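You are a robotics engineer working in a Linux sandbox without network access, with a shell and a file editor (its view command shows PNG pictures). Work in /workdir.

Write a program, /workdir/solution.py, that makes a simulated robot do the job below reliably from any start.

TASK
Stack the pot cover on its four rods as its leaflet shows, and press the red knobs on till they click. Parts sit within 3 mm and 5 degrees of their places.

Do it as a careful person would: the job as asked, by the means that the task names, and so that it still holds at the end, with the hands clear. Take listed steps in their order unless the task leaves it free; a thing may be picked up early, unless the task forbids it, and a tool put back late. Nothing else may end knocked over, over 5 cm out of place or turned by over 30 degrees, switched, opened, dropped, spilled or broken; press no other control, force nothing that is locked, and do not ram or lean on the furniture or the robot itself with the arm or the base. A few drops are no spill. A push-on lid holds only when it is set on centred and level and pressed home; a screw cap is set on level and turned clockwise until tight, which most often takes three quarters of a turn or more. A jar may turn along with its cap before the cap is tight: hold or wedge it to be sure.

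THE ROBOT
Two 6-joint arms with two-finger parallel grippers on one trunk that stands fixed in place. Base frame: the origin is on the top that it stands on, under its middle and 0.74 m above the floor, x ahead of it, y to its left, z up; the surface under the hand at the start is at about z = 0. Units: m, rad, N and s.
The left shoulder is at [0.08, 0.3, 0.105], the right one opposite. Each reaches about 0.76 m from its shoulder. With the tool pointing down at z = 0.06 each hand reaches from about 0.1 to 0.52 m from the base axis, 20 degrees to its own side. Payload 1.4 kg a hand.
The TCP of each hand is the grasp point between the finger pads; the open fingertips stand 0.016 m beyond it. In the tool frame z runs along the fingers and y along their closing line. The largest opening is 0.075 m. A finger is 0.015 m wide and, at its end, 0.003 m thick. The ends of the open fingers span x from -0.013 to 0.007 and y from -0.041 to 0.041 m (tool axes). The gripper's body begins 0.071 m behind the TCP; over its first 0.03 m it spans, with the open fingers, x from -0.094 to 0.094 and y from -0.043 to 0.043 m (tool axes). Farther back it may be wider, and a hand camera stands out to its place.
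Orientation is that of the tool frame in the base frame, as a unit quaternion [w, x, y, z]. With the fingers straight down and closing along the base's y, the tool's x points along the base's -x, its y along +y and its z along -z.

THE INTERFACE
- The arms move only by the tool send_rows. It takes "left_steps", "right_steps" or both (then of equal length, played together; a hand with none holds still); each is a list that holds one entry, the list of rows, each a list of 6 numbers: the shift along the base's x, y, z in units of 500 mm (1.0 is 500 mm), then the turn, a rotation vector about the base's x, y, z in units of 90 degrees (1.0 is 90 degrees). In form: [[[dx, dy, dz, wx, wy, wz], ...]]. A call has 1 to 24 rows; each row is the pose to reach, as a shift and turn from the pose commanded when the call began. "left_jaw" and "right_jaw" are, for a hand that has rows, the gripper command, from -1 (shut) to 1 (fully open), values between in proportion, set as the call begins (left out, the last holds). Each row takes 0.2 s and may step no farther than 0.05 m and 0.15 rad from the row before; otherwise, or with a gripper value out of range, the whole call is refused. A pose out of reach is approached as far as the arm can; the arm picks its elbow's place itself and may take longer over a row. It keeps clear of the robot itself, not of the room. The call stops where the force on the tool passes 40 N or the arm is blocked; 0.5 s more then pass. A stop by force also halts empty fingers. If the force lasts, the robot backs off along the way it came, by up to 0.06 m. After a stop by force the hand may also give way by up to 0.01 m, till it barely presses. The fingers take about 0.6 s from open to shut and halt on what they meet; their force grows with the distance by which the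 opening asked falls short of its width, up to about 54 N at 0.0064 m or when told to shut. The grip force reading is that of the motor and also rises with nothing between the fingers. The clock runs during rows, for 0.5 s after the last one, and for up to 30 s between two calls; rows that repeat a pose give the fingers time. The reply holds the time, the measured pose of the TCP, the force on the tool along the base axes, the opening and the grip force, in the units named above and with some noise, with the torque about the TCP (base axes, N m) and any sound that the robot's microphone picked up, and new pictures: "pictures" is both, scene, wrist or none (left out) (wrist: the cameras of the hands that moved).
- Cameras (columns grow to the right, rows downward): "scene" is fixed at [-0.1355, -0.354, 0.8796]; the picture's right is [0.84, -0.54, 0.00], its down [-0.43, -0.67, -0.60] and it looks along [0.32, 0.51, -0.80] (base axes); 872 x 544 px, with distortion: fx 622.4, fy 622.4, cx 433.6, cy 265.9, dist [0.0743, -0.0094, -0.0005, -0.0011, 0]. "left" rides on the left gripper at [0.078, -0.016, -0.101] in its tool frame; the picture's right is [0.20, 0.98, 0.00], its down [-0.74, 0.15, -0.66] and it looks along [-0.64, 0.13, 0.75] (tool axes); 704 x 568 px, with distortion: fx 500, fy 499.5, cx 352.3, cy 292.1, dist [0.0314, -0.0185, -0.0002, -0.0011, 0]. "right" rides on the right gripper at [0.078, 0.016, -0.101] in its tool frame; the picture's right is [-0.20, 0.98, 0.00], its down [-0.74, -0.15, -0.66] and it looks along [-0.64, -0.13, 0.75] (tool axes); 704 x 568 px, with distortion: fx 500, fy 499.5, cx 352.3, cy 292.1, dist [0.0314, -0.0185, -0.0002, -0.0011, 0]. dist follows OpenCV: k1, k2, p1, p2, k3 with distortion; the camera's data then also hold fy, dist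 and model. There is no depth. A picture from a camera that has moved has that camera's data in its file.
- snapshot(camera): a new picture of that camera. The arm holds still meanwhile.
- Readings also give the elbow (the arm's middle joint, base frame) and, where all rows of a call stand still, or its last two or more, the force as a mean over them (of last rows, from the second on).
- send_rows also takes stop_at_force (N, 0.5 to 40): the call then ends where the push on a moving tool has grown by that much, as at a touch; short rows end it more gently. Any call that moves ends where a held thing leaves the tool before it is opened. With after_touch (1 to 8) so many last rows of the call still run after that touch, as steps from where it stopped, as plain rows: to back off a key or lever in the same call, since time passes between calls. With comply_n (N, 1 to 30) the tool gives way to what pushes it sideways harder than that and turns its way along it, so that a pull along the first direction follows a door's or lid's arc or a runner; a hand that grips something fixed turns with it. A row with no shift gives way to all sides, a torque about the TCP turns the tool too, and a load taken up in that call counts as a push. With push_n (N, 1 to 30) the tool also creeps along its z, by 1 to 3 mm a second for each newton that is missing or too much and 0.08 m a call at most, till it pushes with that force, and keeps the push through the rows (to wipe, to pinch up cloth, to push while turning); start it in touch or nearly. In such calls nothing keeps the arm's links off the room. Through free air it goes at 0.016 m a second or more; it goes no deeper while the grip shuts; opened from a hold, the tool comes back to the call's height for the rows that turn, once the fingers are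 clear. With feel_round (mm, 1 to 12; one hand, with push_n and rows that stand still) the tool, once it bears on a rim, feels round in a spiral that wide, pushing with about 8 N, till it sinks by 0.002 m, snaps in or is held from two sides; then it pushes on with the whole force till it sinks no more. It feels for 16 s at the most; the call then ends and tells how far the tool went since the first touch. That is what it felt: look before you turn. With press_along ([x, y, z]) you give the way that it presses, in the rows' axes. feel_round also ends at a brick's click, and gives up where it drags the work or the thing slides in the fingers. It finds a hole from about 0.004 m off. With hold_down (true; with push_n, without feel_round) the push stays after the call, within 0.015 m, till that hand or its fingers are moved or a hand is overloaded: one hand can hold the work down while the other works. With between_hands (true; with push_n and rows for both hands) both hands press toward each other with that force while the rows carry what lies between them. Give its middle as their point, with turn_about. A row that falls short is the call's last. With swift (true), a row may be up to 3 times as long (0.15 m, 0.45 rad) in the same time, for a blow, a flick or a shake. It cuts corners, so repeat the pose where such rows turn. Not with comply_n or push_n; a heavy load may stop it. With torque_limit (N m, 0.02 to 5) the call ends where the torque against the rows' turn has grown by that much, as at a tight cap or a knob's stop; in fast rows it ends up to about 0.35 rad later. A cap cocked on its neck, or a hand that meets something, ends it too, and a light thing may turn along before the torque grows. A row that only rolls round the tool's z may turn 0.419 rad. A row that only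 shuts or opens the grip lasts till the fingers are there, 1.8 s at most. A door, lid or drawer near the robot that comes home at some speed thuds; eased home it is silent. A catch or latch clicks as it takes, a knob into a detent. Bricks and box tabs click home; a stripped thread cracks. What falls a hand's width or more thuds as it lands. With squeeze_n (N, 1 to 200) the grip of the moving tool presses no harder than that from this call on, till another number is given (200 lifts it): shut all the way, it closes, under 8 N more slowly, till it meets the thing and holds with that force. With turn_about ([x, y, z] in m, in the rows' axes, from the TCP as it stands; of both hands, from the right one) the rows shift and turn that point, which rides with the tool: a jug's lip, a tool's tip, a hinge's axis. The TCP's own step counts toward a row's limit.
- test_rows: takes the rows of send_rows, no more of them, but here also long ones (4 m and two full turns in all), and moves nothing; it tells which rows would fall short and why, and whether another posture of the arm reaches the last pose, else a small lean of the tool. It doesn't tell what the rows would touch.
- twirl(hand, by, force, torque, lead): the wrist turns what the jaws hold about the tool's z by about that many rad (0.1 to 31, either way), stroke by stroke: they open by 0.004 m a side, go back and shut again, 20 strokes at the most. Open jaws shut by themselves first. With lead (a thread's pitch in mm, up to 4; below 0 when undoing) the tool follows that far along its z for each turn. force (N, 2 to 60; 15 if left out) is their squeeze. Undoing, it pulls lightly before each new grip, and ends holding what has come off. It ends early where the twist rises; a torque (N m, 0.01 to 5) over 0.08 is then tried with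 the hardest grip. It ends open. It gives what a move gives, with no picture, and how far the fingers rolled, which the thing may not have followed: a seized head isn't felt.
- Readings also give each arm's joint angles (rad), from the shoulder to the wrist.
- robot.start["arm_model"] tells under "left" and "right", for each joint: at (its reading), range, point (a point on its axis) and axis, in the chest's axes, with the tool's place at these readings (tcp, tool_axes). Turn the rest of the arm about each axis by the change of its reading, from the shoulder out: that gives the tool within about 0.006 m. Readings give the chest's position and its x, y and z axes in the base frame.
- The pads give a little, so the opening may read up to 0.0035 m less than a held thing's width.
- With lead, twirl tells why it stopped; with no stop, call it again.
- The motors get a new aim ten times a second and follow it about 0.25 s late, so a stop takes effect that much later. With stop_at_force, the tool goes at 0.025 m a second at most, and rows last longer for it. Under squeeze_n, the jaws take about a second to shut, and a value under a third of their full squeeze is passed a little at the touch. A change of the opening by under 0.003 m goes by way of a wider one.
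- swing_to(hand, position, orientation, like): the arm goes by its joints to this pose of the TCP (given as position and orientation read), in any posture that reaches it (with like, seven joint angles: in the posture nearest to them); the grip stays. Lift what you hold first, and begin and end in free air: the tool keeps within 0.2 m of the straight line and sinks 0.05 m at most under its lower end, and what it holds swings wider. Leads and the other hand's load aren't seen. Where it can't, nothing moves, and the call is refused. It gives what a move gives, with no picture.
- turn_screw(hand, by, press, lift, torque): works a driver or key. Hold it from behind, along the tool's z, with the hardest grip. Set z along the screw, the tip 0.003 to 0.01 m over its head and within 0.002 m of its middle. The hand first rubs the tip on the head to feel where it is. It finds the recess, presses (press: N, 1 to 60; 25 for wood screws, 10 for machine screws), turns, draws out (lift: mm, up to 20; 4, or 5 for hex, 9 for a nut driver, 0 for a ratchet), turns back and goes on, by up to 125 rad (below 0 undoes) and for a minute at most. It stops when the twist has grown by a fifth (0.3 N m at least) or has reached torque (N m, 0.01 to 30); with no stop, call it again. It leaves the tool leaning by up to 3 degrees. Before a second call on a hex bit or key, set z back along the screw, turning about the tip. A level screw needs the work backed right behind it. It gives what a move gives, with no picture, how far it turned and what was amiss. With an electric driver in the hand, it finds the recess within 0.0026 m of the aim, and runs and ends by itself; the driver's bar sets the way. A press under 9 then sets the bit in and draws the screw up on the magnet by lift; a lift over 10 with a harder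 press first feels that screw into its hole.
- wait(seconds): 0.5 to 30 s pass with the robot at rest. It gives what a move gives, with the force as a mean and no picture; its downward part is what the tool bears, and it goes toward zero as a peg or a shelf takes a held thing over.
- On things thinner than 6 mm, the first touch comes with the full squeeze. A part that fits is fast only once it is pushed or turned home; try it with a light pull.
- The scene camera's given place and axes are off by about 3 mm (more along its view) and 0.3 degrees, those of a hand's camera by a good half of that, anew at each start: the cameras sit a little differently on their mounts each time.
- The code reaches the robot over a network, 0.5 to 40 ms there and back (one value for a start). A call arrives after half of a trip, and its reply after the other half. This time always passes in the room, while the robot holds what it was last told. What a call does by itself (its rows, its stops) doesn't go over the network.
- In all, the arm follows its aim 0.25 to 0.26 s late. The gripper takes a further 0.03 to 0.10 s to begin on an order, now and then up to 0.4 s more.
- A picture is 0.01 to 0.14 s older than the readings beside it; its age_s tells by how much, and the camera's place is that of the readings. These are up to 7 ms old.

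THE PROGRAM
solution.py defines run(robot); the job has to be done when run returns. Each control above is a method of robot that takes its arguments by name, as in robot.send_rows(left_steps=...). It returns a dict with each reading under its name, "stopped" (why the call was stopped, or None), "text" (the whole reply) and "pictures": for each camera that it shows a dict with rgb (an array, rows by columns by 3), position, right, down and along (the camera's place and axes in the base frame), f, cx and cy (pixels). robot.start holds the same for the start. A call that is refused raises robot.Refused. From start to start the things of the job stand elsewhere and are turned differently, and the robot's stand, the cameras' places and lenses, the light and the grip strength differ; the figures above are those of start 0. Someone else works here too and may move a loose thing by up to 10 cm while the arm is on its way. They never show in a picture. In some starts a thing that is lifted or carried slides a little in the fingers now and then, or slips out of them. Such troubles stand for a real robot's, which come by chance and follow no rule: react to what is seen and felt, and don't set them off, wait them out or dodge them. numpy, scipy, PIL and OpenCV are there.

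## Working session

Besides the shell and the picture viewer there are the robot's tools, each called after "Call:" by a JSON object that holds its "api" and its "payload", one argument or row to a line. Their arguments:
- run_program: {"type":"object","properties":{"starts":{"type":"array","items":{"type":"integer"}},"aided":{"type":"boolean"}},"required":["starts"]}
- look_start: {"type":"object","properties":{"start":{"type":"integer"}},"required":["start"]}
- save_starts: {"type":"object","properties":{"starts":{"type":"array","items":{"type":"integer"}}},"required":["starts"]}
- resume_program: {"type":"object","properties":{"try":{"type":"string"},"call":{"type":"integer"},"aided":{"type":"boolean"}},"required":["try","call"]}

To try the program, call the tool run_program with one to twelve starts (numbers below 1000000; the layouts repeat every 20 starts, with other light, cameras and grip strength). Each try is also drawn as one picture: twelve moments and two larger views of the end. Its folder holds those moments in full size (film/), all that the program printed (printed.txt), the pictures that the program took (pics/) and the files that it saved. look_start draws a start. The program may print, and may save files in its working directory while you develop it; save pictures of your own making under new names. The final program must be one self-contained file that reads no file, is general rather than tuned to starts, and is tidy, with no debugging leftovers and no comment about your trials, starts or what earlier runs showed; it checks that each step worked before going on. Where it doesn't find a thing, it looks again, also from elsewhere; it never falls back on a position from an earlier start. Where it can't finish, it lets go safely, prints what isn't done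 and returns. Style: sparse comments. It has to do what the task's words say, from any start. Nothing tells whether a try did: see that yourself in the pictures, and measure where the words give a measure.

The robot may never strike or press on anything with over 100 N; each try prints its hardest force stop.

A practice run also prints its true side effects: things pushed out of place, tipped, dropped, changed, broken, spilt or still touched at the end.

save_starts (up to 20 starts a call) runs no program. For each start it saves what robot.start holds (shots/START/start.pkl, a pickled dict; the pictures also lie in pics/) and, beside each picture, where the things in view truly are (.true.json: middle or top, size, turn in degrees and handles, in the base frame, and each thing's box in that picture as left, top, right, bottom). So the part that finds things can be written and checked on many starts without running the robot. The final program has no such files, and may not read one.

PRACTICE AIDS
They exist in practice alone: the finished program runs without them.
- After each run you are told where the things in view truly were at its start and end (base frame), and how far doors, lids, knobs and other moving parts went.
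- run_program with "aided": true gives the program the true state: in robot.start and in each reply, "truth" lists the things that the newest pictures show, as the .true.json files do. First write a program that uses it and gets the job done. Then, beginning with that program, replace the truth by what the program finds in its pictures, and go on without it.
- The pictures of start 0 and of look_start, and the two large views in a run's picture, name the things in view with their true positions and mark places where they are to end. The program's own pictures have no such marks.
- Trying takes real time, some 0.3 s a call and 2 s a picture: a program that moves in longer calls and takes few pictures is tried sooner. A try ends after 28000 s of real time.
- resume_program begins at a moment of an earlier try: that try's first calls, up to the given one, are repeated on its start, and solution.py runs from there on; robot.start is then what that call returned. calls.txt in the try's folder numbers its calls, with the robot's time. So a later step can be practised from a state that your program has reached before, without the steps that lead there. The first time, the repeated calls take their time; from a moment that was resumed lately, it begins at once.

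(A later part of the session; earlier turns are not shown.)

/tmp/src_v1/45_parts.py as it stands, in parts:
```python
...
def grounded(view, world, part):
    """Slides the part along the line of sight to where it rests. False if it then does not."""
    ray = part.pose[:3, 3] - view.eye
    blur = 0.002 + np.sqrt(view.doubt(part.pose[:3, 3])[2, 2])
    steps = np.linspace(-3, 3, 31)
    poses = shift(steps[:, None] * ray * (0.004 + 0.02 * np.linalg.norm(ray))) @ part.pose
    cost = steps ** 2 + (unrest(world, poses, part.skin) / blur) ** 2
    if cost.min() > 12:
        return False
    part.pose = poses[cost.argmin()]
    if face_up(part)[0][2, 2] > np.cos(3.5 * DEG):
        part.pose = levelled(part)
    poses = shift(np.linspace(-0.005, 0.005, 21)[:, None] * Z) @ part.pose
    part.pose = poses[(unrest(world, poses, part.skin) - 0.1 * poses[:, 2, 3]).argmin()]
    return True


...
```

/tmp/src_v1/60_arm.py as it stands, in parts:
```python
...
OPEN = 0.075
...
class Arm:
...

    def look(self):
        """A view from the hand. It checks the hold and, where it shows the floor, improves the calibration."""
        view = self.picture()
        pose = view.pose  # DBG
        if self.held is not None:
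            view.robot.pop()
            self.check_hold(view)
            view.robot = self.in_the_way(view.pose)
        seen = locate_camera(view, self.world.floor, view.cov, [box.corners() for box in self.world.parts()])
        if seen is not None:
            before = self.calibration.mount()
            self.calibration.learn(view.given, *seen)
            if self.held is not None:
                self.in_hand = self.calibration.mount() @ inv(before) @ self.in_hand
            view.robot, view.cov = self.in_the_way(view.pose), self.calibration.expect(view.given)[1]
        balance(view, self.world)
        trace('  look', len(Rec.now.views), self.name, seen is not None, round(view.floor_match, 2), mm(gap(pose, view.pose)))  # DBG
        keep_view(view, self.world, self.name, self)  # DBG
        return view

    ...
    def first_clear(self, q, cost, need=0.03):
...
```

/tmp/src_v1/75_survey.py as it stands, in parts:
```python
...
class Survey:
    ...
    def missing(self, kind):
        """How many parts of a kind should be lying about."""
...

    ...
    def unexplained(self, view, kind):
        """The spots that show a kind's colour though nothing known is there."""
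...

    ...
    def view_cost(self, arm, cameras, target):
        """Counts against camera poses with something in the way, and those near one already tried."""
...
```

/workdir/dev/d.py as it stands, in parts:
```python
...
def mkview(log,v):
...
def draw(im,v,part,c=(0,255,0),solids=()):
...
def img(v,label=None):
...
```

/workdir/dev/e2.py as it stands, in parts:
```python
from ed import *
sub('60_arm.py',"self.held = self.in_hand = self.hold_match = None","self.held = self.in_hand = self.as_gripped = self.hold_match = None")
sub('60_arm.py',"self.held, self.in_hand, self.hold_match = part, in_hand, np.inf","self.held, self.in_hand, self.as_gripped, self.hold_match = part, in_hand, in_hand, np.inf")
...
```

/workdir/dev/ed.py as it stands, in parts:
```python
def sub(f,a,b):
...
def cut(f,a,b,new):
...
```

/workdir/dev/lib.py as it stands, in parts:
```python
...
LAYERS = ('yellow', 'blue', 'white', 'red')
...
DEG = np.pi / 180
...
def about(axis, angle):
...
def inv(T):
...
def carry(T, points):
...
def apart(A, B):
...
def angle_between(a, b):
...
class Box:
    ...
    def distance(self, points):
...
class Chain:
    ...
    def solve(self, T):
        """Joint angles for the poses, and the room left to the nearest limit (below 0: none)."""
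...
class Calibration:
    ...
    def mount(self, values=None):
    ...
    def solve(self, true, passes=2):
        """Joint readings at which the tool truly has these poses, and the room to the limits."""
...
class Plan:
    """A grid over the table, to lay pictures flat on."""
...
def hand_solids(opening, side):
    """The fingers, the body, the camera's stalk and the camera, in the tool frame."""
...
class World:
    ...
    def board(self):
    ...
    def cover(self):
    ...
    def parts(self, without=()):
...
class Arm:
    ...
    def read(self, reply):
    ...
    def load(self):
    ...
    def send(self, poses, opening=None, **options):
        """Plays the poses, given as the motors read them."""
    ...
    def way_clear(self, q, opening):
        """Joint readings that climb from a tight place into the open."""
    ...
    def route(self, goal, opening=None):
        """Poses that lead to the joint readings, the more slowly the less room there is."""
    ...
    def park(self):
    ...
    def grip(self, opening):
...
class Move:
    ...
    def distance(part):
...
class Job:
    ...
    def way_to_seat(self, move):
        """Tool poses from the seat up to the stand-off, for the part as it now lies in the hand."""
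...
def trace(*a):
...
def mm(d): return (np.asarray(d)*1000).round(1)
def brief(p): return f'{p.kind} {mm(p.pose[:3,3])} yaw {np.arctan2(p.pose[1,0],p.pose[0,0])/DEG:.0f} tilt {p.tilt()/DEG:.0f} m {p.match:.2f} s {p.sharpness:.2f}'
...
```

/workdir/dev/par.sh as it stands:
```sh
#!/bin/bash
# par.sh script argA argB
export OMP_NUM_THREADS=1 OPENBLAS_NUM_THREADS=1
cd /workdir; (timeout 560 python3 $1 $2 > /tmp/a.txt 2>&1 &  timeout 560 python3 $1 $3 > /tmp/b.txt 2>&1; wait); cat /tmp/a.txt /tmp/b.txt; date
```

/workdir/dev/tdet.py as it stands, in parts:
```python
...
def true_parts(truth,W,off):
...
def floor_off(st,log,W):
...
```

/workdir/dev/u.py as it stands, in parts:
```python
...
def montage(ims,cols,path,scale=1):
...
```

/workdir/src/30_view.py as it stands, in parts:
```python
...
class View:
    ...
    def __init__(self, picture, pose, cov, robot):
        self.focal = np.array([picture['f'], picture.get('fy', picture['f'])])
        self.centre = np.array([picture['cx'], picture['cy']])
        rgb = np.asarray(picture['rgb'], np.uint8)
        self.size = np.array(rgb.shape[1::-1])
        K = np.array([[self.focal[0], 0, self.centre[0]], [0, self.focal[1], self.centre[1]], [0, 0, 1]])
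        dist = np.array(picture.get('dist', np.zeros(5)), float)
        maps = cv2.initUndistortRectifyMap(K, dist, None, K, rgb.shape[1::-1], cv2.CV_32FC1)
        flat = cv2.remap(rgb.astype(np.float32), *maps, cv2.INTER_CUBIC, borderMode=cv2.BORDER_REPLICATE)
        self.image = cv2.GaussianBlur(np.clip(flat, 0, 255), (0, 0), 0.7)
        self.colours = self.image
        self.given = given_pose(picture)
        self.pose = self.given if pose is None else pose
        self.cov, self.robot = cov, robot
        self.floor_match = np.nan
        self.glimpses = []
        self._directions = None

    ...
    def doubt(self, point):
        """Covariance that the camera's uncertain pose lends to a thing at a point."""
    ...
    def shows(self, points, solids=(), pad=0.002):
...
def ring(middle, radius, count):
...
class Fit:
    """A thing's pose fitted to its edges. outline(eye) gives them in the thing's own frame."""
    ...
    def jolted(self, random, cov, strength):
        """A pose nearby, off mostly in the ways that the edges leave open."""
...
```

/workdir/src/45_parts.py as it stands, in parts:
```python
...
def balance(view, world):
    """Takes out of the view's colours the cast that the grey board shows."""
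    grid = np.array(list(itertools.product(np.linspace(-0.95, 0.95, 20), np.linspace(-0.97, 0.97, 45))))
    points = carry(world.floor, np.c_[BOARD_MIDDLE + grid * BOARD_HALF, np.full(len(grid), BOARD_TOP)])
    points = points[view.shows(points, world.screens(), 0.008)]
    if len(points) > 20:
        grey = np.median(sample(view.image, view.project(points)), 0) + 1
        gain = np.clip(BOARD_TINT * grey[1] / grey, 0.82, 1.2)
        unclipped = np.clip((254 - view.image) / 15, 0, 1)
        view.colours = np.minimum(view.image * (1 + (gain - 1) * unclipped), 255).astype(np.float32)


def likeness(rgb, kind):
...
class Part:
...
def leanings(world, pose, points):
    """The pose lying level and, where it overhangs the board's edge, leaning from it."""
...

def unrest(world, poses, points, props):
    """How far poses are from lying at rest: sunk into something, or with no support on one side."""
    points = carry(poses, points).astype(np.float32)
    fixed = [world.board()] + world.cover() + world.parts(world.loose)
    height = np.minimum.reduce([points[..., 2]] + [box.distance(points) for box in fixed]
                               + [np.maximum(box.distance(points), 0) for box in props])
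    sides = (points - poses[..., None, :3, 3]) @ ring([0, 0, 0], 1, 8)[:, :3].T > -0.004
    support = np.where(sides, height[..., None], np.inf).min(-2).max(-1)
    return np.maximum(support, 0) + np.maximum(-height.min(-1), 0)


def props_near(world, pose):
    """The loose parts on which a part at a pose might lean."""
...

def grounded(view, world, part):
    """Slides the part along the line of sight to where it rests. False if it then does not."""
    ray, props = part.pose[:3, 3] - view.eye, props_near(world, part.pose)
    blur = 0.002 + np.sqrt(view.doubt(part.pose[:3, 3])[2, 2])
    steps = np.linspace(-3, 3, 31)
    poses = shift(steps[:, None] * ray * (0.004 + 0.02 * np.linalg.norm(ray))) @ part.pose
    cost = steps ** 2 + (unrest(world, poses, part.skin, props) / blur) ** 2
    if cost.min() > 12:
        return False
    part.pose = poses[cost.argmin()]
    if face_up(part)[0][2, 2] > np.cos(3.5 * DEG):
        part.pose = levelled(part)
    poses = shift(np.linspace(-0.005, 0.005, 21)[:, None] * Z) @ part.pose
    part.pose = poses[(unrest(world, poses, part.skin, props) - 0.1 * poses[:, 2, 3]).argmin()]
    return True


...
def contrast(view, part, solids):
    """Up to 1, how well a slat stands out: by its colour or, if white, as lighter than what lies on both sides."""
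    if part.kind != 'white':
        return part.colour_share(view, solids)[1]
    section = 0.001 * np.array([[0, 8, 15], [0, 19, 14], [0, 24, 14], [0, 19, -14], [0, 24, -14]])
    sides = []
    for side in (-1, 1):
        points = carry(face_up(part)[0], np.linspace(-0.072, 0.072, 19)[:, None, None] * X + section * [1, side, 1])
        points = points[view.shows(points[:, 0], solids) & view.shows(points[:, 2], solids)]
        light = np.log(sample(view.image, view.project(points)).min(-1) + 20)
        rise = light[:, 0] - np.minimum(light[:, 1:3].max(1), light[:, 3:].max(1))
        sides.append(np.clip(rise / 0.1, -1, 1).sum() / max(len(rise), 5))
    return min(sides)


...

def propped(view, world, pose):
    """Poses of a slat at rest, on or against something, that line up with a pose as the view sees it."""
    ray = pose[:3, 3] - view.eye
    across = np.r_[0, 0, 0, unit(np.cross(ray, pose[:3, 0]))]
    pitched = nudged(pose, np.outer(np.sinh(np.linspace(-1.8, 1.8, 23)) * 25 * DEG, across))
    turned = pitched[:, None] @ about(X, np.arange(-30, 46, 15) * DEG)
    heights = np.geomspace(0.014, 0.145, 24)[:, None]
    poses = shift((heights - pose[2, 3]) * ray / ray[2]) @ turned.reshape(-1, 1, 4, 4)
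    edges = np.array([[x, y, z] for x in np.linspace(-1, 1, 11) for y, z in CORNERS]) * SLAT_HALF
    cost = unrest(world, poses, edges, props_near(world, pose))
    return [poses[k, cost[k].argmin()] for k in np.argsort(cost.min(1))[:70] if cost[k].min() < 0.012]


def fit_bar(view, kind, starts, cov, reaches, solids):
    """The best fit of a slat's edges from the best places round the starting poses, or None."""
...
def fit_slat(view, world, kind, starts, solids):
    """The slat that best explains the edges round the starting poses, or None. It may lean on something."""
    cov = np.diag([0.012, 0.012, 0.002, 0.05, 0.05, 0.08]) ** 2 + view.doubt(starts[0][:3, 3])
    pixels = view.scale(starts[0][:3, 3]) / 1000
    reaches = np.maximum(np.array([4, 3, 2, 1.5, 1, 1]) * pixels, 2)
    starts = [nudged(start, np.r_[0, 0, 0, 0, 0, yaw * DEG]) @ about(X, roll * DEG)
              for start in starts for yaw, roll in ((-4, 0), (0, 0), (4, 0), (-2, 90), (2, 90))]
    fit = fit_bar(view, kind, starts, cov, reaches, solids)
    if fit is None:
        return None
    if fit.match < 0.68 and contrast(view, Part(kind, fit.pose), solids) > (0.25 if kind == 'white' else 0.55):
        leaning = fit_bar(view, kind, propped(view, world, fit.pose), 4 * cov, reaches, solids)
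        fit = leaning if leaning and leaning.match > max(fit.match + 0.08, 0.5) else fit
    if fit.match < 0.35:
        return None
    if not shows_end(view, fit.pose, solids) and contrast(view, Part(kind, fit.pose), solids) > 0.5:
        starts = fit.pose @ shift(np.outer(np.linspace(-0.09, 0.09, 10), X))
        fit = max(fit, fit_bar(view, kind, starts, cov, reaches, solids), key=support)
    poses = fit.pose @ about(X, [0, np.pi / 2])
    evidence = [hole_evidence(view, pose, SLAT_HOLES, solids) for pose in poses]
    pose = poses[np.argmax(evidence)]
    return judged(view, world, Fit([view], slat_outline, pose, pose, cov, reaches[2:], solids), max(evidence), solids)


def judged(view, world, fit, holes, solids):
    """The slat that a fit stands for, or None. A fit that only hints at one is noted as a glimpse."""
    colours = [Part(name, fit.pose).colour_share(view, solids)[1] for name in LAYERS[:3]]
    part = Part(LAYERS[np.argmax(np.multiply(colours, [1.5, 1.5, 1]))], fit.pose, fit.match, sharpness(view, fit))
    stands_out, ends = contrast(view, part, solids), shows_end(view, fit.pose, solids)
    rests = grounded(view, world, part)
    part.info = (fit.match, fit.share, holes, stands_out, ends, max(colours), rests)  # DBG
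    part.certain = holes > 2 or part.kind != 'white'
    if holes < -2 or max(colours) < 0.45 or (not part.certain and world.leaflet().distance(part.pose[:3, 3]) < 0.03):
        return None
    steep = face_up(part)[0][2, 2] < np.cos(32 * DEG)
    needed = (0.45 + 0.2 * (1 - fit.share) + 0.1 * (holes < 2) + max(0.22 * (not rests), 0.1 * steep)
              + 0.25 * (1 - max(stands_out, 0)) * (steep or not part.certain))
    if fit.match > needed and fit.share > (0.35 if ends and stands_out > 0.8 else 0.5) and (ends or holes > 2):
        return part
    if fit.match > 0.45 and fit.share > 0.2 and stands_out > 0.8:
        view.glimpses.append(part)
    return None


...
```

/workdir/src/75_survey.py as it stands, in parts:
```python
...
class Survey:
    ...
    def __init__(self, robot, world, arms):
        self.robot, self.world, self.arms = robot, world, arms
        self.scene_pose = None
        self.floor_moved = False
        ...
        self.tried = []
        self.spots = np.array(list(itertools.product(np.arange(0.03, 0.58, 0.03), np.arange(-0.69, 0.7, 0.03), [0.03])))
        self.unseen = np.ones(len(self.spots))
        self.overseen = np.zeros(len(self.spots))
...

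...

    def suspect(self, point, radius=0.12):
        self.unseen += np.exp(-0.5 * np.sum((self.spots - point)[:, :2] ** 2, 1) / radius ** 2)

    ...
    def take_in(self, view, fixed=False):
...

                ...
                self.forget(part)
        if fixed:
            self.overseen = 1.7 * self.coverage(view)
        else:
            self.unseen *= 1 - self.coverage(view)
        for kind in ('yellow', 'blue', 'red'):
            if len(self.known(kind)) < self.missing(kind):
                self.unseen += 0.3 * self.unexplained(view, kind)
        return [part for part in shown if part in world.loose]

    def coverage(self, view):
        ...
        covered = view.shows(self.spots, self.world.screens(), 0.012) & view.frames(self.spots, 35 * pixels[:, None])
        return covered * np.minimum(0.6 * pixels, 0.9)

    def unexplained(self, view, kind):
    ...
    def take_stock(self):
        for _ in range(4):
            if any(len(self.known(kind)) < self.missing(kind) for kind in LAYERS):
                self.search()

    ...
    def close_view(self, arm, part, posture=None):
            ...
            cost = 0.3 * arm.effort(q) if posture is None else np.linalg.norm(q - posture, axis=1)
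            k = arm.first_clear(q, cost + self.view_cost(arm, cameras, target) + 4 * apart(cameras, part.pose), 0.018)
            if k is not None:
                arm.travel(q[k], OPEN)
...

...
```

```bash
cd /workdir && python3 - <<'E'
import sys; sys.path.insert(0,'dev')
from ed import sub,cut
f='45_parts.py'
sub('30_view.py','''        self.colours = self.image
''','''        self.colours, self.board_grey = self.image, 0
''')
sub(f,'''        view.colours = np.minimum(view.image * (1 + (gain - 1) * unclipped), 255).astype(np.float32)
''','''        view.colours = np.minimum(view.image * (1 + (gain - 1) * unclipped), 255).astype(np.float32)
        view.board_grey = grey.min()
''')
sub(f,'''        rise = light[:, 0] - np.minimum(light[:, 1:3].max(1), light[:, 3:].max(1))
''','''        beyond = np.minimum(light[:, 1:3].max(1), light[:, 3:].max(1))
        rise = light[:, 0] - np.maximum(beyond, np.log(1.35 * view.board_grey + 20))
''')
sub(f,'''    """Up to 1, how well a slat stands out: by its colour or, if white, as lighter than what lies on both sides."""''',
'''    """Up to 1, how well a slat stands out: by its colour or, if white, as lighter than the board and both sides."""''')
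cut(f,'def unrest(world, poses, points, props):','def grounded(','''def unrest(world, part, poses, points):
    """How far poses of a part are from lying at rest: sunk into something, or with no support on one side."""
    points = carry(poses, points).astype(np.float32)
    props = [box for box in world.parts(world.stacked) if box.distance(part.pose[:3, 3]) > 0.008]
    height = points[..., 2]
    for box in [world.board()] + world.cover() + world.parts(world.loose) + props:
        if box.distance(points[..., ::5, :]).min() < 0.02:
            height = np.minimum(height, np.maximum(box.distance(points), 0 if box in props else -1))
    sides = (points - poses[..., None, :3, 3]) @ ring([0, 0, 0], 1, 8)[:, :3].T > -0.004
    hanging = np.where(sides, height[..., None], np.inf).min(-2).max(-1)
    return np.maximum(hanging, 0) + np.maximum(-height.min(-1), 0)


''')
sub(f,"ray, props = part.pose[:3, 3] - view.eye, props_near(world, part.pose)","ray = part.pose[:3, 3] - view.eye")
sub(f,"(unrest(world, poses, part.skin, props) / blur)","(unrest(world, part, poses, part.skin) / blur)")
sub(f,"(unrest(world, poses, part.skin, props) - 0.1","(unrest(world, part, poses, part.skin) - 0.1")
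sub(f,'''def propped(view, world, pose):
    """Poses of a slat at rest, on or against something, that line up with a pose as the view sees it."""
    ray = pose[:3, 3] - view.eye
''','''def propped(view, world, slat):
    """Poses at rest, on or against something, that line up with the slat as the view sees it."""
    pose, ray = slat.pose, slat.pose[:3, 3] - view.eye
''')
sub(f,"unrest(world, poses, edges, props_near(world, pose))","unrest(world, slat, poses, edges)")
sub(f,'''        leaning = fit_bar(view, kind, propped(view, world, fit.pose), 4 * cov, reaches, solids)
        fit = leaning if leaning and leaning.match > max(fit.match + 0.08, 0.5) else fit
''','''        other = fit_bar(view, kind, propped(view, world, Part(kind, fit.pose)), 4 * cov, reaches, solids)
        other, random = max(fit, other, key=support), np.random.default_rng(0)
        for _ in range(16 if 0.3 < other.match < 0.68 else 0):
            start = other.jolted(random, 4 * cov, 300)
            other = max(other, Fit([view], bar_outline, start, other.pose, 4 * cov, reaches, solids), key=support)
        fit = other if other.match > max(fit.match + 0.08, 0.5) else fit
''')
f='75_survey.py'
sub(f,'''        if fixed:
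            self.overseen''','''        for hint in view.glimpses:
            known = any(box.distance(hint.pose[:3, 3]) < 0.03 for box in world.parts())
            if not known and self.lacks(hint.kind):
                self.suspect(hint.pose[:3, 3], 0.04)
        if fixed:
            self.overseen''')
sub(f,'''        for kind in ('yellow', 'blue', 'red'):
            if len(self.known(kind)) < self.missing(kind):
                self.unseen += 0.3 * self.unexplained(view, kind)
''','''        for kind in filter(self.lacks, ('yellow', 'blue', 'red')):
            self.unseen += 0.3 * self.unexplained(view, kind)
''')
sub(f,'''            if any(len(self.known(kind)) < self.missing(kind) for kind in LAYERS):''','''            if any(map(self.lacks, LAYERS)):''')
sub(f,'''    def suspect(self''','''    def lacks(self, kind):
        return len(self.known(kind)) < self.missing(kind)

    def suspect(self''')
sub(f,'''        self.spots = np.array(list(itertools.product(np.arange(0.03, 0.58, 0.03), np.arange(-0.69, 0.7, 0.03), [0.03])))
''','''        self.grid = Plan(0.03, (0.03, -0.69), (0.58, 0.7)).xy
        self.spots = np.insert(self.grid.reshape(-1, 2), 2, 0.03, 1)
''')
sub(f,'''        return covered * np.minimum(0.6 * pixels, 0.9)
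''','''        around = ndimage.gaussian_filter(1.0 * covered.reshape(self.grid.shape[:2]), 1).ravel()
        return covered * np.minimum(0.6 * pixels, 0.9) * np.minimum(1.2 * around, 1)
''')
sub(f,'''            k = arm.first_clear(q, cost + self.view_cost(arm, cameras, target) + 4 * apart(cameras, part.pose), 0.018)
''','''            cost += self.view_cost(arm, cameras, target) + 4 * apart(cameras, part.pose)
            k = arm.first_clear(q, cost - 1.5 * arm.framing(cameras, part), 0.018)
''')
sub('60_arm.py','''    def look(self):''','''    def framing(self, cameras, part):
        """For each pose of the camera, how much of the part's length it sees past the open fingers."""
        self.outlook.pose = self.calibration.mount()
        self.outlook.robot = hand_solids(OPEN, self.side)[:-2]
        spine = carry(self.outlook.pose @ inv(cameras) @ part.pose, np.linspace(-X, X, 7) * part.half[0])
        return self.outlook.shows(spine.reshape(-1, 3), pad=0.005).reshape(-1, 7).mean(1)

    def look(self):''')
E
python3 dev/build.py; cd dev; python3 tmiss.py 015_46/15/yellow 017_206/14/yellow 014_35/34/blue 014_35/40/blue 014_35/28/white 014_35/35/white | cut -c1-200; bash par.sh dev/tcmp.py lib:0/2 lib:1/2; python3 tcmp2.py lib false,off | cut -c1-170
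```

```text
015_46/15/yellow guesses [(152, 160, 72), (180, 232, 60), (196, 124, 24), (112, 196, 24)]
   False yellow [154.5 160.7  14. ] yaw 77 tilt 90 m 0.50 s 1.76 [ 0.5   1.   -2.32  1.    1.    1.    1.  ] [154.5 160.7  16. ]
017_206/14/yellow guesses [(152, 168, 72), (196, 128, 12), (112, 208, 24)]
   False yellow [153.6 167.9  14.2] yaw 77 tilt 90 m 0.42 s 1.71 [ 0.42  1.   -2.31  1.    1.    1.    1.  ] [153.6 167.9  15.7]
014_35/34/blue guesses [(400, 100, 0), (352, 92, 6), (480, 108, 12), (400, 264, 0)]
   False blue [387.9  89.5  42.7] yaw 1 tilt 90 m 0.39 s 0.25 [0.39 0.37 0.   0.95 0.   0.95 0.  ] [387.9  89.5  42.7]
   False blue [348.5  87.4  42.7] yaw 1 tilt 0 m 0.48 s 0.14 [0.48 0.26 0.   0.88 1.   0.88 0.  ] [348.5  87.4  42.7]
   False blue [487.6 116.7  26. ] yaw 9 tilt 90 m 0.95 s 0.04 [0.95 0.18 0.   0.98 0.   0.98 1.  ] [487.  116.6  27. ]
014_35/40/blue guesses [(364, 28, 132), (268, 68, 0), (504, -124, 102)]
   False blue [382.  -13.2  34.5] yaw 131 tilt 66 m 0.45 s 0.15 [0.45 0.34 0.   1.   1.   1.   1.  ] [382.3 -13.9  29.6]
014_35/28/white guesses [(516, 200, 90), (512, 140, 96), (512, 80, 96), (340, 220, 0), (440, 220, 0), (472, 116, 12)]
   False white [473.5 139.3  32.9] yaw 89 tilt 37 m 0.41 s 0.72 [0.41 0.72 0.   0.55 0.   0.97 1.  ] [473.5 139.3  32.9]
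   False white [494.1 142.   27. ] yaw 90 tilt 0 m 0.41 s 0.72 [  0.41   0.74 -15.12  -0.44   0.     0.81   1.  ] [494.1 142.   27. ]
   False white [493.8  99.6  27.3] yaw 91 tilt 0 m 0.53 s 0.42 [ 0.53  0.56 -7.48  0.07  0.    0.84  1.  ] [494.4  99.4  26.8]
014_35/35/white guesses [(344, -12, 174), (280, 64, 90), (376, 28, 126), (528, 72, 48), (388, 140, 48), (488, 12, 96)]
   True white [336.9 -10.4  27. ] yaw 173 tilt 0 m 0.88 s 1.94 [ 0.88  0.99 19.08  1.    1.    0.96  1.  ] [336.9 -10.4  27.5]
   False white [272.4  62.8  42.8] yaw 83 tilt 2 m 0.29 s 0.85 [ 0.29  0.58 10.   -0.55  1.    0.68  0.  ] [272.4  62.8  42.8]
   False white [432.3  10.7  41.3] yaw 104 tilt 27 m 0.48 s 0.89 [0.48 0.77 0.   0.26 0.   0.85 1.  ] [433.8  10.8  37.9]
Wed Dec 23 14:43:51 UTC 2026
lib views 294 time 2.09 6.0 {'ok': 286, 'off': 3, 'false': 3} median err 1.1 glimpses 65 near 55
  colour [(0.3, 4, 52), (0.5, 40, 60), (0.7, 51, 59), (0.85, 76, 78)]
  white [(0.3, 4, 54), (0.5, 19, 55), (0.7, 31, 40), (0.85, 63, 65)]
false 014_35 9 0.062 blue [412.7 514.9  28.3] yaw 86 tilt 6 m 0.80 s 0.22 [0.8  0.63 0.   1.   1.   1.   1.  ]
off 014_38 0 0.028 yellow [362.8 181.   26. ] yaw -0 tilt 90 m 0.92 s 0.18 [0.92 0.38 0.   0.85 1.   0.85 1.  ]
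off 014_38 13 0.039 white [ 306.8 -455.2   15.9] yaw 15 tilt 4 m 0.83 s 0.41 [0.83 0.72 3.26 1.   1.   1.   1.  ]
off 015_53 41 0.012 blue [324.3 -87.6  71.6] yaw -1 tilt 90 m 0.87 s 0.31 [0.87 0.37 0.   1.   1.   1.   1.  ]
false 012_23 13 0.068 blue [356.2 177.4  41.4] yaw 75 tilt 22 m 0.65 s 0.30 [0.65 0.57 0.   1.   1.   1.   1.  ]
false 012_23 31 0.117 white [ 471.  -178.3   32.4] yaw 90 tilt 31 m 0.68 s 1.10 [0.68 0.88 0.   1.   1.   0.82 1.  ]
```

```bash
cd /workdir/dev && cat > t11.py <<'E'
from tdet import *
ims=[]
for run,i in (('015_start46',15),('017_start206',14)):
    st,log,views=load(run);v,W=mkview(log,views[i])
    t=min([t for t in true_parts(v.truth,W,floor_off(st,log,W)) if t.kind=='yellow'],key=lambda t:t.pose[0,3])
    print([l for l in open(f'/workdir/runs/{run}/trace.txt') if 'yellow [15' in l and 'found' in l][:4], np.sqrt(np.diag(v.cov)))
    cov=np.diag([0.012,0.012,0.002,0.05,0.05,0.08])**2+v.doubt(t.pose[:3,3])
    best=None
    for roll in (75,80,85,90,95,100,105):
        P=t.pose@about(X,roll*DEG);f=Fit([v],bar_outline,P,P,cov,(8,6,4,3,2,2))
        print(roll,round(f.match,2),brief(Part('yellow',f.pose)),mm(carry(inv(f.pose),[v.eye])[0]))
        if best is None or f.match>best.match: best=f
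    im=img(v);draw(im,v,Part('yellow',best.pose));ims.append(im[40:380,240:480])
montage(ims,2,'/tmp/m.png',2.2)
E
python3 t11.py | cut -c1-420
```

```text
['[4 t=4]     found yellow [152.5 166.2  14. ] yaw 75 tilt 90 m 0.80 s 0.39 new\n', '[27 t=83]     found yellow [153.6 166.6  13.9] yaw 76 tilt 90 m 0.83 s 1.22 [ 1.1  0.4 -0. ]\n', '[48 t=129]     found yellow [154.  165.7  14.3] yaw 76 tilt 90 m 0.75 s 1.71 [ 0.4 -0.9  0.4]\n'] [0.0006 0.0003 0.0005 0.0018 0.0016 0.0016]
75 0.38 yellow [152.9 165.7  13.7] yaw -104 tilt 75 m 0.00 s 0.00 [177.8 156.2   0.5]
80 0.45 yellow [153.7 164.1  13.9] yaw -104 tilt 81 m 0.00 s 0.00 [178.1 153.1 -13.8]
85 0.67 yellow [154.1 165.5  12.1] yaw -104 tilt 88 m 0.00 s 0.00 [179.6 152.3 -31.6]
90 0.75 yellow [154.  166.1  11.4] yaw -104 tilt 89 m 0.00 s 0.00 [179.6 152.8 -35.6]
95 0.37 yellow [153.2 164.4  13.5] yaw -104 tilt 87 m 0.00 s 0.00 [178.9 146.7 -45.8]
100 0.29 yellow [152.1 165.1  13.7] yaw -104 tilt 80 m 0.00 s 0.00 [178.2 141.5 -63.3]
105 0.28 yellow [151.5 165.2  13.8] yaw -104 tilt 75 m 0.00 s 0.00 [178.7 134.9 -75.1]
['[4 t=4]     found yellow [152.9 172.7  15.3] yaw 77 tilt 86 m 0.65 s 0.17 new\n', '[48 t=119]     found yellow [153.4 171.9  14.1] yaw 76 tilt 90 m 0.65 s 1.67 [ 0.5 -0.8 -1.2]\n'] [0.0006 0.0003 0.0006 0.0023 0.0017 0.0016]
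75 0.31 yellow [151.6 171.5  13.9] yaw -104 tilt 75 m 0.00 s 0.00 [173.  156.8   3.5]
80 0.33 yellow [152.8 170.8  14.1] yaw -104 tilt 81 m 0.00 s 0.00 [172.6 156.  -11.7]
85 0.57 yellow [153.5 171.4  12.6] yaw -104 tilt 88 m 0.00 s 0.00 [173.8 154.2 -30.5]
90 0.66 yellow [153.4 172.5  11.6] yaw -104 tilt 89 m 0.00 s 0.00 [173.9 155.5 -34.6]
95 0.36 yellow [153.  171.5  12.8] yaw -104 tilt 88 m 0.00 s 0.00 [173.5 151.5 -43.5]
100 0.25 yellow [151.6 171.4  14.2] yaw -104 tilt 80 m 0.00 s 0.00 [173.4 143.1 -62.4]
105 0.25 yellow [150.9 171.7  13.9] yaw -104 tilt 75 m 0.00 s 0.00 [172.9 137.4 -76.4]
```

View /tmp/m.png

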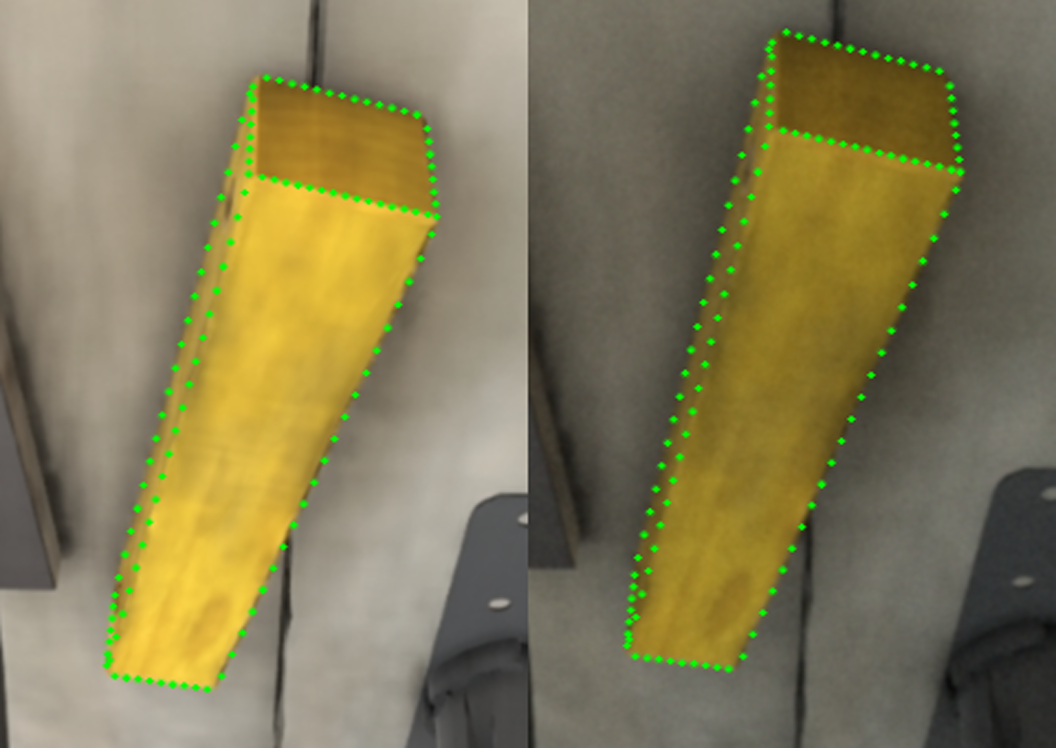

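```bash
cd /workdir && python3 - <<'E'
import sys; sys.path.insert(0,'dev')
from ed import sub,cut
f='45_parts.py'
sub(f,'''        for _ in range(16 if 0.3 < other.match < 0.68 else 0):
            start = other.jolted(random, 4 * cov, 300)
            other = max(other, Fit([view], bar_outline, start, other.pose, 4 * cov, reaches, solids), key=support)
''','''        for k in range(24 if 0.3 < other.match < 0.68 else 0):
            start = other.jolted(random, 4 * cov, (300, 1000, 3000)[k % 3]) @ about(X, k * np.pi / 2)
            other = max(other, Fit([view], bar_outline, start, start, 4 * cov, reaches, solids), key=support)
''')
E
python3 dev/build.py; cd dev; python3 tmiss.py 015_46/15/yellow 017_206/14/yellow 012_23/13/blue 012_23/31/white 014_35/9/blue 014_38/13/white | grep -v "False" | cut -c1-200; sed -n 1,200p mock.py | head -120
```

```text
015_46/15/yellow guesses [(152, 160, 72), (180, 232, 60), (196, 124, 24), (112, 196, 24)]
   True yellow [154.  165.7  14.2] yaw 76 tilt 90 m 0.75 s 1.71 [0.75 1.   1.68 1.   1.   1.   1.  ] [154.  166.3  11.2]
017_206/14/yellow guesses [(152, 168, 72), (196, 128, 12), (112, 208, 24)]
   True yellow [153.4 172.1  13.8] yaw 76 tilt 90 m 0.65 s 1.67 [ 0.65  1.   -0.65  1.    1.    1.    1.  ] [153.5 172.7  11.3]
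012_23/13/blue guesses [(476, 184, 54), (368, 240, 72), (348, 172, 78), (392, 136, 126)]
012_23/31/white guesses [(408, 12, 0), (516, -164, 90), (480, 20, 0), (520, -80, 90), (512, -16, 144), (512, -192, 84)]
   True white [399.2  13.   27.3] yaw 0 tilt 0 m 0.86 s 1.16 [ 0.86  0.84 17.28  1.    1.    0.92  1.  ] [399.2  13.   26.8]
014_35/9/blue guesses [(412, 480, 84), (420, 560, 90), (348, 456, 90), (356, 372, 102)]
   True blue [418.6 616.   17.5] yaw 86 tilt 90 m 0.65 s 0.14 [0.65 0.52 0.   0.69 1.   0.69 1.  ] [416.5 579.3  26.7]
   True blue [412.7 514.9  28.3] yaw 86 tilt 6 m 0.80 s 0.22 [0.8  0.63 0.   1.   1.   1.   1.  ] [412.7 514.9  23.3]
014_38/13/white guesses [(468, -280, 78), (316, -64, 138), (292, -444, 18), (220, -456, 90), (220, -524, 84), (332, -432, 18)]
   True white [ 306.8 -455.2   15.9] yaw 15 tilt 4 m 0.83 s 0.41 [0.83 0.72 3.26 1.   1.   1.   1.  ] [ 305.9 -448.8   16.2]
   True white [ 305.9 -418.2   27.3] yaw 16 tilt 0 m 0.73 s 0.40 [0.73 0.68 3.23 1.   1.   1.   1.  ] [ 306.1 -419.6   27.2]
"""Kinematic stand-in for the robot, with mocked perception: tests the logic only."""
from tplan import *
import lib
class Refused(Exception): pass
class Mock:
    Refused=Refused
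    def __init__(s,seed,faults):
        s.rng=rng=np.random.default_rng(seed);s.W,A=world_of(seed%20,rng);s.A={a.name:a for a in A};s.start=A[0].robot.start;s.t=0;s.faults=faults;s.notes=[]
        W=s.W
        if seed>=100: W.loose=[]
        for k in LAYERS:
            while sum(p.kind==k for p in W.loose)<len(W.free_seats(k)):
                p=Part(k,None);s.scatter(p,np.r_[.32,W.floor[1,3]],[.19,.38],.15);W.loose.append(p)
        for a in A: a.calibration.values=rng.normal(size=24)*Calibration.SPREAD*.8;a.jaw=.075
        s.worst=1
    def scatter(s,p,c,r,tip):
        W=s.W
        for k in range(2000):
            T=shift([*(c+s.rng.uniform(-1,1,2)*r*(1+k/200)),.03])@about(Z,s.rng.uniform(0,7))
            if s.rng.random()<tip: T=T@about(X,np.pi/2)
            if T[0,3]<.13: continue
            T=min(leanings(W,T,p.skin),key=lambda T:unrest(W,T[None],p.skin)[0]);P=carry(T,p.skin)
            boxes=W.cover()+W.parts([p])+[W.leaflet()]+W.MAST+[a.at_rest()[0] for a in s.A.values()]
            if unrest(W,T[None],p.skin)[0]<.002 and min(b.distance(P).min() for b in boxes)>.012 and min(np.linalg.norm(T[:2,3]-a.chain.base[:2]) for a in s.A.values())>.125: p.pose=T;return
    def pic(s,cam):
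        p=dict(s.start['pictures'][cam]);p['rgb']=p['rgb']*0
        if cam!='scene':
            a=s.A[cam];T=a.command@a.calibration.given_mount
            p.update(position=T[:3,3],right=T[:3,0],down=T[:3,1],along=T[:3,2])
        return {cam:p}
    def snapshot(s,camera): return dict(pictures=s.pic(camera))
    def send_rows(s,**kw):
        n='left' if 'left_steps' in kw else 'right';a=s.A[n];W=s.W;rows=np.array(kw[n+'_steps'][0])*([.5]*3+[np.pi/2]*3);stopped=None;text=''
        P=np.array([a.command]+[nudged(a.command,r) for r in rows]);d=gap(P[:-1],P[1:])
        assert len(rows)<=24 and np.linalg.norm(d[:,:3],axis=1).max()<=.05 and np.linalg.norm(d[:,3:],axis=1).max()<=.15,(len(rows),d)
        if n+'_jaw' in kw:
            w=(kw[n+'_jaw']+1)/2*.075
            if w<.02 and not a.held:
                for p in W.loose:
                    if p.box().distance(carry(a.pose,[[0,0,.012]]))[0]<0: a.held=p;a.in_hand=inv(a.pose)@p.pose;W.loose.remove(p);break
                if a.held:
                    H=a.in_hand;k=np.abs(H[1,:3]).argmax();v=H[:3,k]*np.sign(H[1,k])
                    if p.is_knob: v=unit(Y-H[:3,2]*H[1,2])
                    a.in_hand=nudged(H,np.r_[0,-H[1,3],0,np.cross(v,Y)])
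            elif w>.03 and a.held:
                p=a.held;a.held=None;p.pose=a.pose@a.in_hand
                if any(apart(p.pose,t.pose)<.003 for t in W.free_seats(p.kind)): W.stacked.append(p)
                else:
                    if p.tilt()<.7: p.pose=levelled(p)
                    p.pose=rested(W,p.pose,p.skin);W.loose.append(p)
            a.opening=.026 if a.held else w
        for T in P[1:]:
            q,sl=a.chain.solve(T)
            if sl<-.005: s.notes.append(f'limit {sl:.3f}')
            if 'stop_at_force' in kw:
                low=(a.calibration.tool(q)@a.in_hand)[2,3] if a.held and a.held.is_knob else carry(a.calibration.tool(q),[[0,0,.016]])[0,2]-KNOB_HALF if a.opening<.01 else 1
                if .1<low<.1313: T=shift((.1313-low)*Z)@T;q=a.chain.solve(T)[0];stopped='force';text='sound: a click'
            a.command=T;a.q=q;s.t+=.4 if 'stop_at_force' in kw else .2
            r=a.room(q[None],a.opening)[0]
            if r<-.004: s.notes.append(f'touch {r*1000:.0f}');trace('TOUCH',r)
            if a.held and s.faults and 'stop_at_force' not in kw and len(rows)>2:
                if s.rng.random()<.02: a.in_hand=nudged(a.in_hand,s.rng.normal(size=6)*[.003,0,.002,0,.07,0]);trace('SLIDE')
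                if s.rng.random()<.004: p=a.held;a.held=None;a.opening=0;s.scatter(p,a.pose[:2,3],.05,.5);W.loose.append(p);stopped='left';trace('SLIP')
            if stopped: break
        if s.faults and len(rows)>2 and 'stop_at_force' not in kw and W.loose and s.rng.random()<.02:
            p=min(W.loose,key=lambda p:apart(p.pose,a.pose));s.scatter(p,p.pose[:2,3],.07,0);trace('MOVED',p.kind)
        s.t+=.5
        r=dict(time_s=s.t,stopped=stopped,heard=text,pictures=s.pic(n) if 'pictures' in kw else {})
        for m,b in s.A.items():
            j=np.zeros(7);j[b.chain.used]=b.q*b.chain.sign+b.chain.zero
            r.update({m+'_joint angles':j,m+'_position':b.command[:3,3],m+'_gripper_width':b.opening,m+'_force':[0,0,0]})
        s.now=a
        return r
def install(M):
    lib.find_floor=lambda v:(99,M.W.floor)
    def locate(view,floor,cov,solids=()):
        if view.size[0]>800: return None
        view.pose=M.now.pose@M.now.calibration.mount()
        return view.pose,np.diag([1e7]*3+[1e6]*3)
    lib.locate_camera=locate
    def find(view,world,kinds=LAYERS):
        out=[]
        for p in M.W.loose:
            sh=view.shows(carry(p.pose,p.skin),M.W.screens([p])).mean()
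            if sh>.6: out.append(Part(p.kind,p.pose.copy(),.8,view.scale(p.pose[:3,3])/1000*sh*sh))
        return out
    lib.find_parts=find
    def share(self,view,solids=()):
        return view.shows(carry(self.pose,self.skin),solids).mean(),float(any(p.kind==self.kind and apart(p.pose,self.pose)<.015 for p in M.W.loose+M.W.stacked))
    Part.colour_share=share
    def refit(view,part,pose,cov,solids):
        f=R();a=M.now;f.share=1;pose=pose[0]
        c=[p.pose for p in M.W.loose+M.W.stacked if p.kind==part.kind]+[shift([9,9,9])]
        if a.held: c=[view.pose@inv(a.calibration.mount())@a.in_hand]
        T=min(c,key=lambda T:apart(T,pose));f.match=.8*(apart(T,pose)<.012)
        if part.is_knob: f.pose=nudged(pose,np.r_[T[:3,3]-pose[:3,3],np.cross(pose[:3,2],T[:3,2])])
        else: f.pose=min([T]+[T@about(x,np.pi) for x in (X,Y,Z)],key=lambda T:np.linalg.norm(gap(T,pose)))
        return f
    lib.refit=refit
    lib.fit_held=lambda view,part,tool,H,m:refit(view,part,[tool@H],None,None)
if __name__=='__main__':
    for seed in eval(sys.argv[1]):
        VERBOSE[0]=len(sys.argv)>2
        M=Mock(seed,40<=seed<100 or seed>=200);install(M);t0=time.time();msgs=[]
        lib.print=(lambda *a:(msgs.append(' '.join(map(str,a))),VERBOSE[0] and print(*a)))
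        rec=Rec(M);lib._run(rec)
        print(seed,len(M.W.stacked),'sim',round(M.t),'cpu',round(time.time()-t0),'pics',len(rec.views),M.notes[:4],[] if VERBOSE[0] else [m.replace('Trouble: ','')[:60] for m in msgs[:-1]][:6],flush=True)
```

View /tmp/m.png

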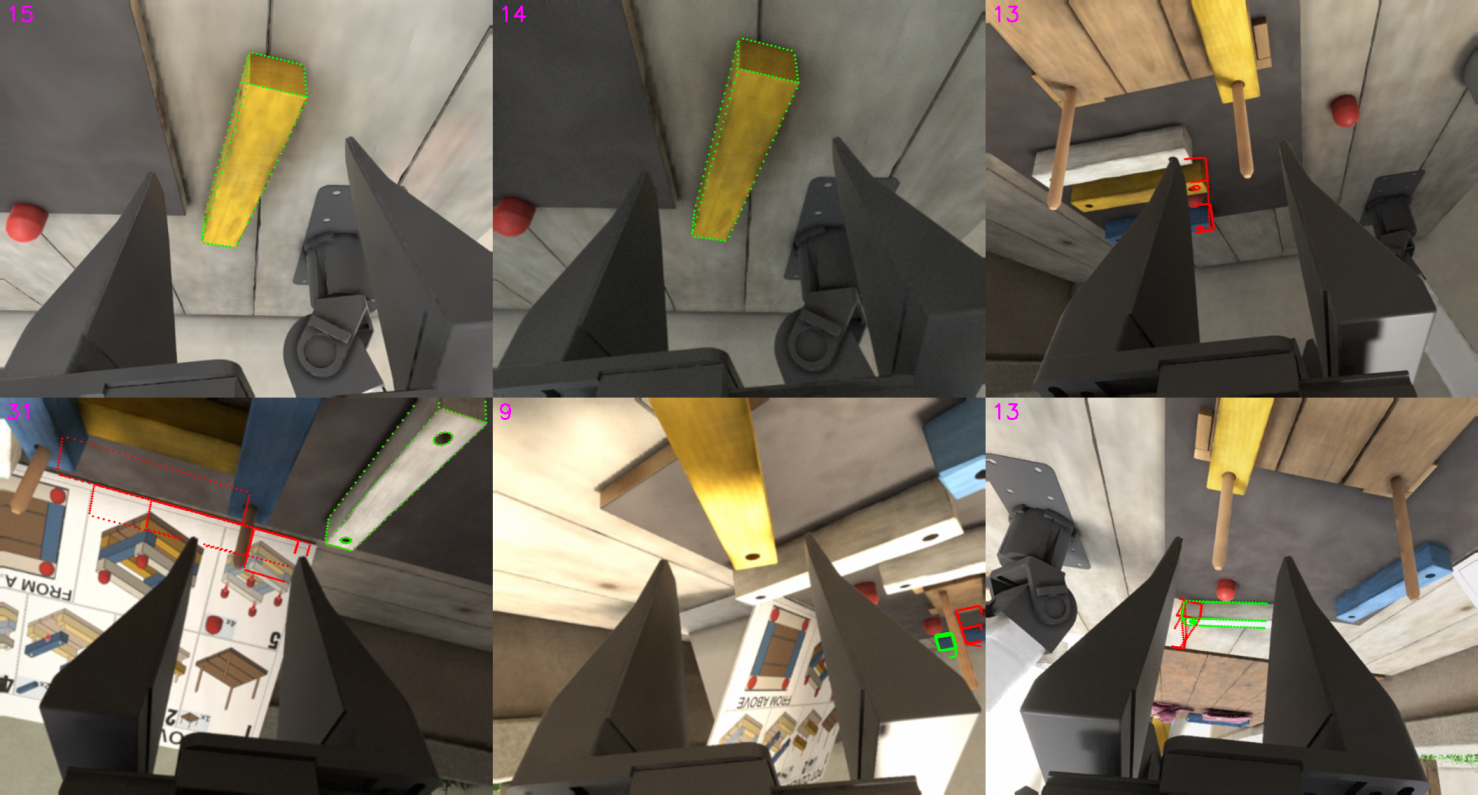

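```bash
cd /workdir && python3 - <<'E'
import sys; sys.path.insert(0,'dev')
from ed import sub,cut
f='45_parts.py'
sub(f,'''    if fit.match > needed and fit.share > (0.35 if ends and stands_out > 0.8 else 0.5) and (ends or holes > 2):
        return part
''','''    enough = fit.share > (0.35 if ends and stands_out > 0.8 else 0.5) and (ends or holes > 2)
    if fit.match > needed and enough and angle_between(view.eye - fit.pose[:3, 3], Z) < 72 * DEG:
        return part
''')
s=open('dev/mock.py').read()
s=s.replace("T=min(leanings(W,T,p.skin),key=lambda T:unrest(W,T[None],p.skin)[0])","p.pose=T;T=min(leanings(W,T,p.skin),key=lambda T:unrest(W,p,T[None],p.skin)[0])").replace("if unrest(W,T[None],p.skin)","if unrest(W,p,T[None],p.skin)")
open('dev/mock.py','w').write(s)
E
cat > dev/inject.py <<'E'
_thread=Job.thread
RNG=np.random.default_rng();DROPS=[]
def thread(self,move):
    arm=move.arm
    if not move.part.is_knob and RNG.random()<.6 and len(DROPS)<5:
        arm.other.park()
        poses=arm.route(arm.way_clear(arm.calibration.solve(self.way_to_seat(move)[-1])[0],arm.opening)[-1])
        near=np.flatnonzero(np.linalg.norm(poses[:,:2,3]-self.world.floor[:2,3],axis=1)<.17)
        k=(RNG.choice(near) if RNG.random()<.7 and len(near) else RNG.integers(len(poses)))+1
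        for c in np.array_split(poses[:k],-(-k//24)): arm.send(c)
        DROPS.append(1);trace('INJECTED DROP',brief(Part(move.part.kind,arm.pose@arm.in_hand)))
        arm.grip(.05);arm.grip(0)
    _thread(self,move)
Job.thread=thread
E
python3 dev/build.py dev dev/inject.py && cd dev && python3 mock.py "[41]"
```

```text
Traceback (most recent call last):
  File "/workdir/dev/mock.py", line 104, in <module>
    M=Mock(seed,40<=seed<100 or seed>=200);install(M);t0=time.time();msgs=[]
  File "/workdir/dev/mock.py", line 8, in __init__
    s.rng=rng=np.random.default_rng(seed);s.W,A=world_of(seed%20,rng);s.A={a.name:a for a in A};s.start=A[0].robot.start;s.t=0;s.faults=faults;s.notes=[]
                                                ~~~~~~~~^^^^^^^^^^^^^
  File "/workdir/dev/tplan.py", line 6, in world_of
    r=R();r.start=pickle.load(open(f'shots/{s}/start.pkl','rb'));seen={}
                              ~~~~^^^^^^^^^^^^^^^^^^^^^^^^^^^^^
FileNotFoundError: [Errno 2] No such file or directory: 'shots/1/start.pkl'
```

```bash
cd /workdir && bash dev/par.sh dev/mock.py "[41,10]" "[203,46]" | cut -c1-300
```

```text
41 10 sim 322 cpu 36 pics 71 [] ['the knob has left the fingers.']
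10 10 sim 389 cpu 45 pics 77 [] []
203 10 sim 363 cpu 31 pics 74 [] []
46 10 sim 402 cpu 56 pics 83 ['touch -5'] ['the blue slat has left the fingers.', 'the knob has left the fingers.']
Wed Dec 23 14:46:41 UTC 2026
```

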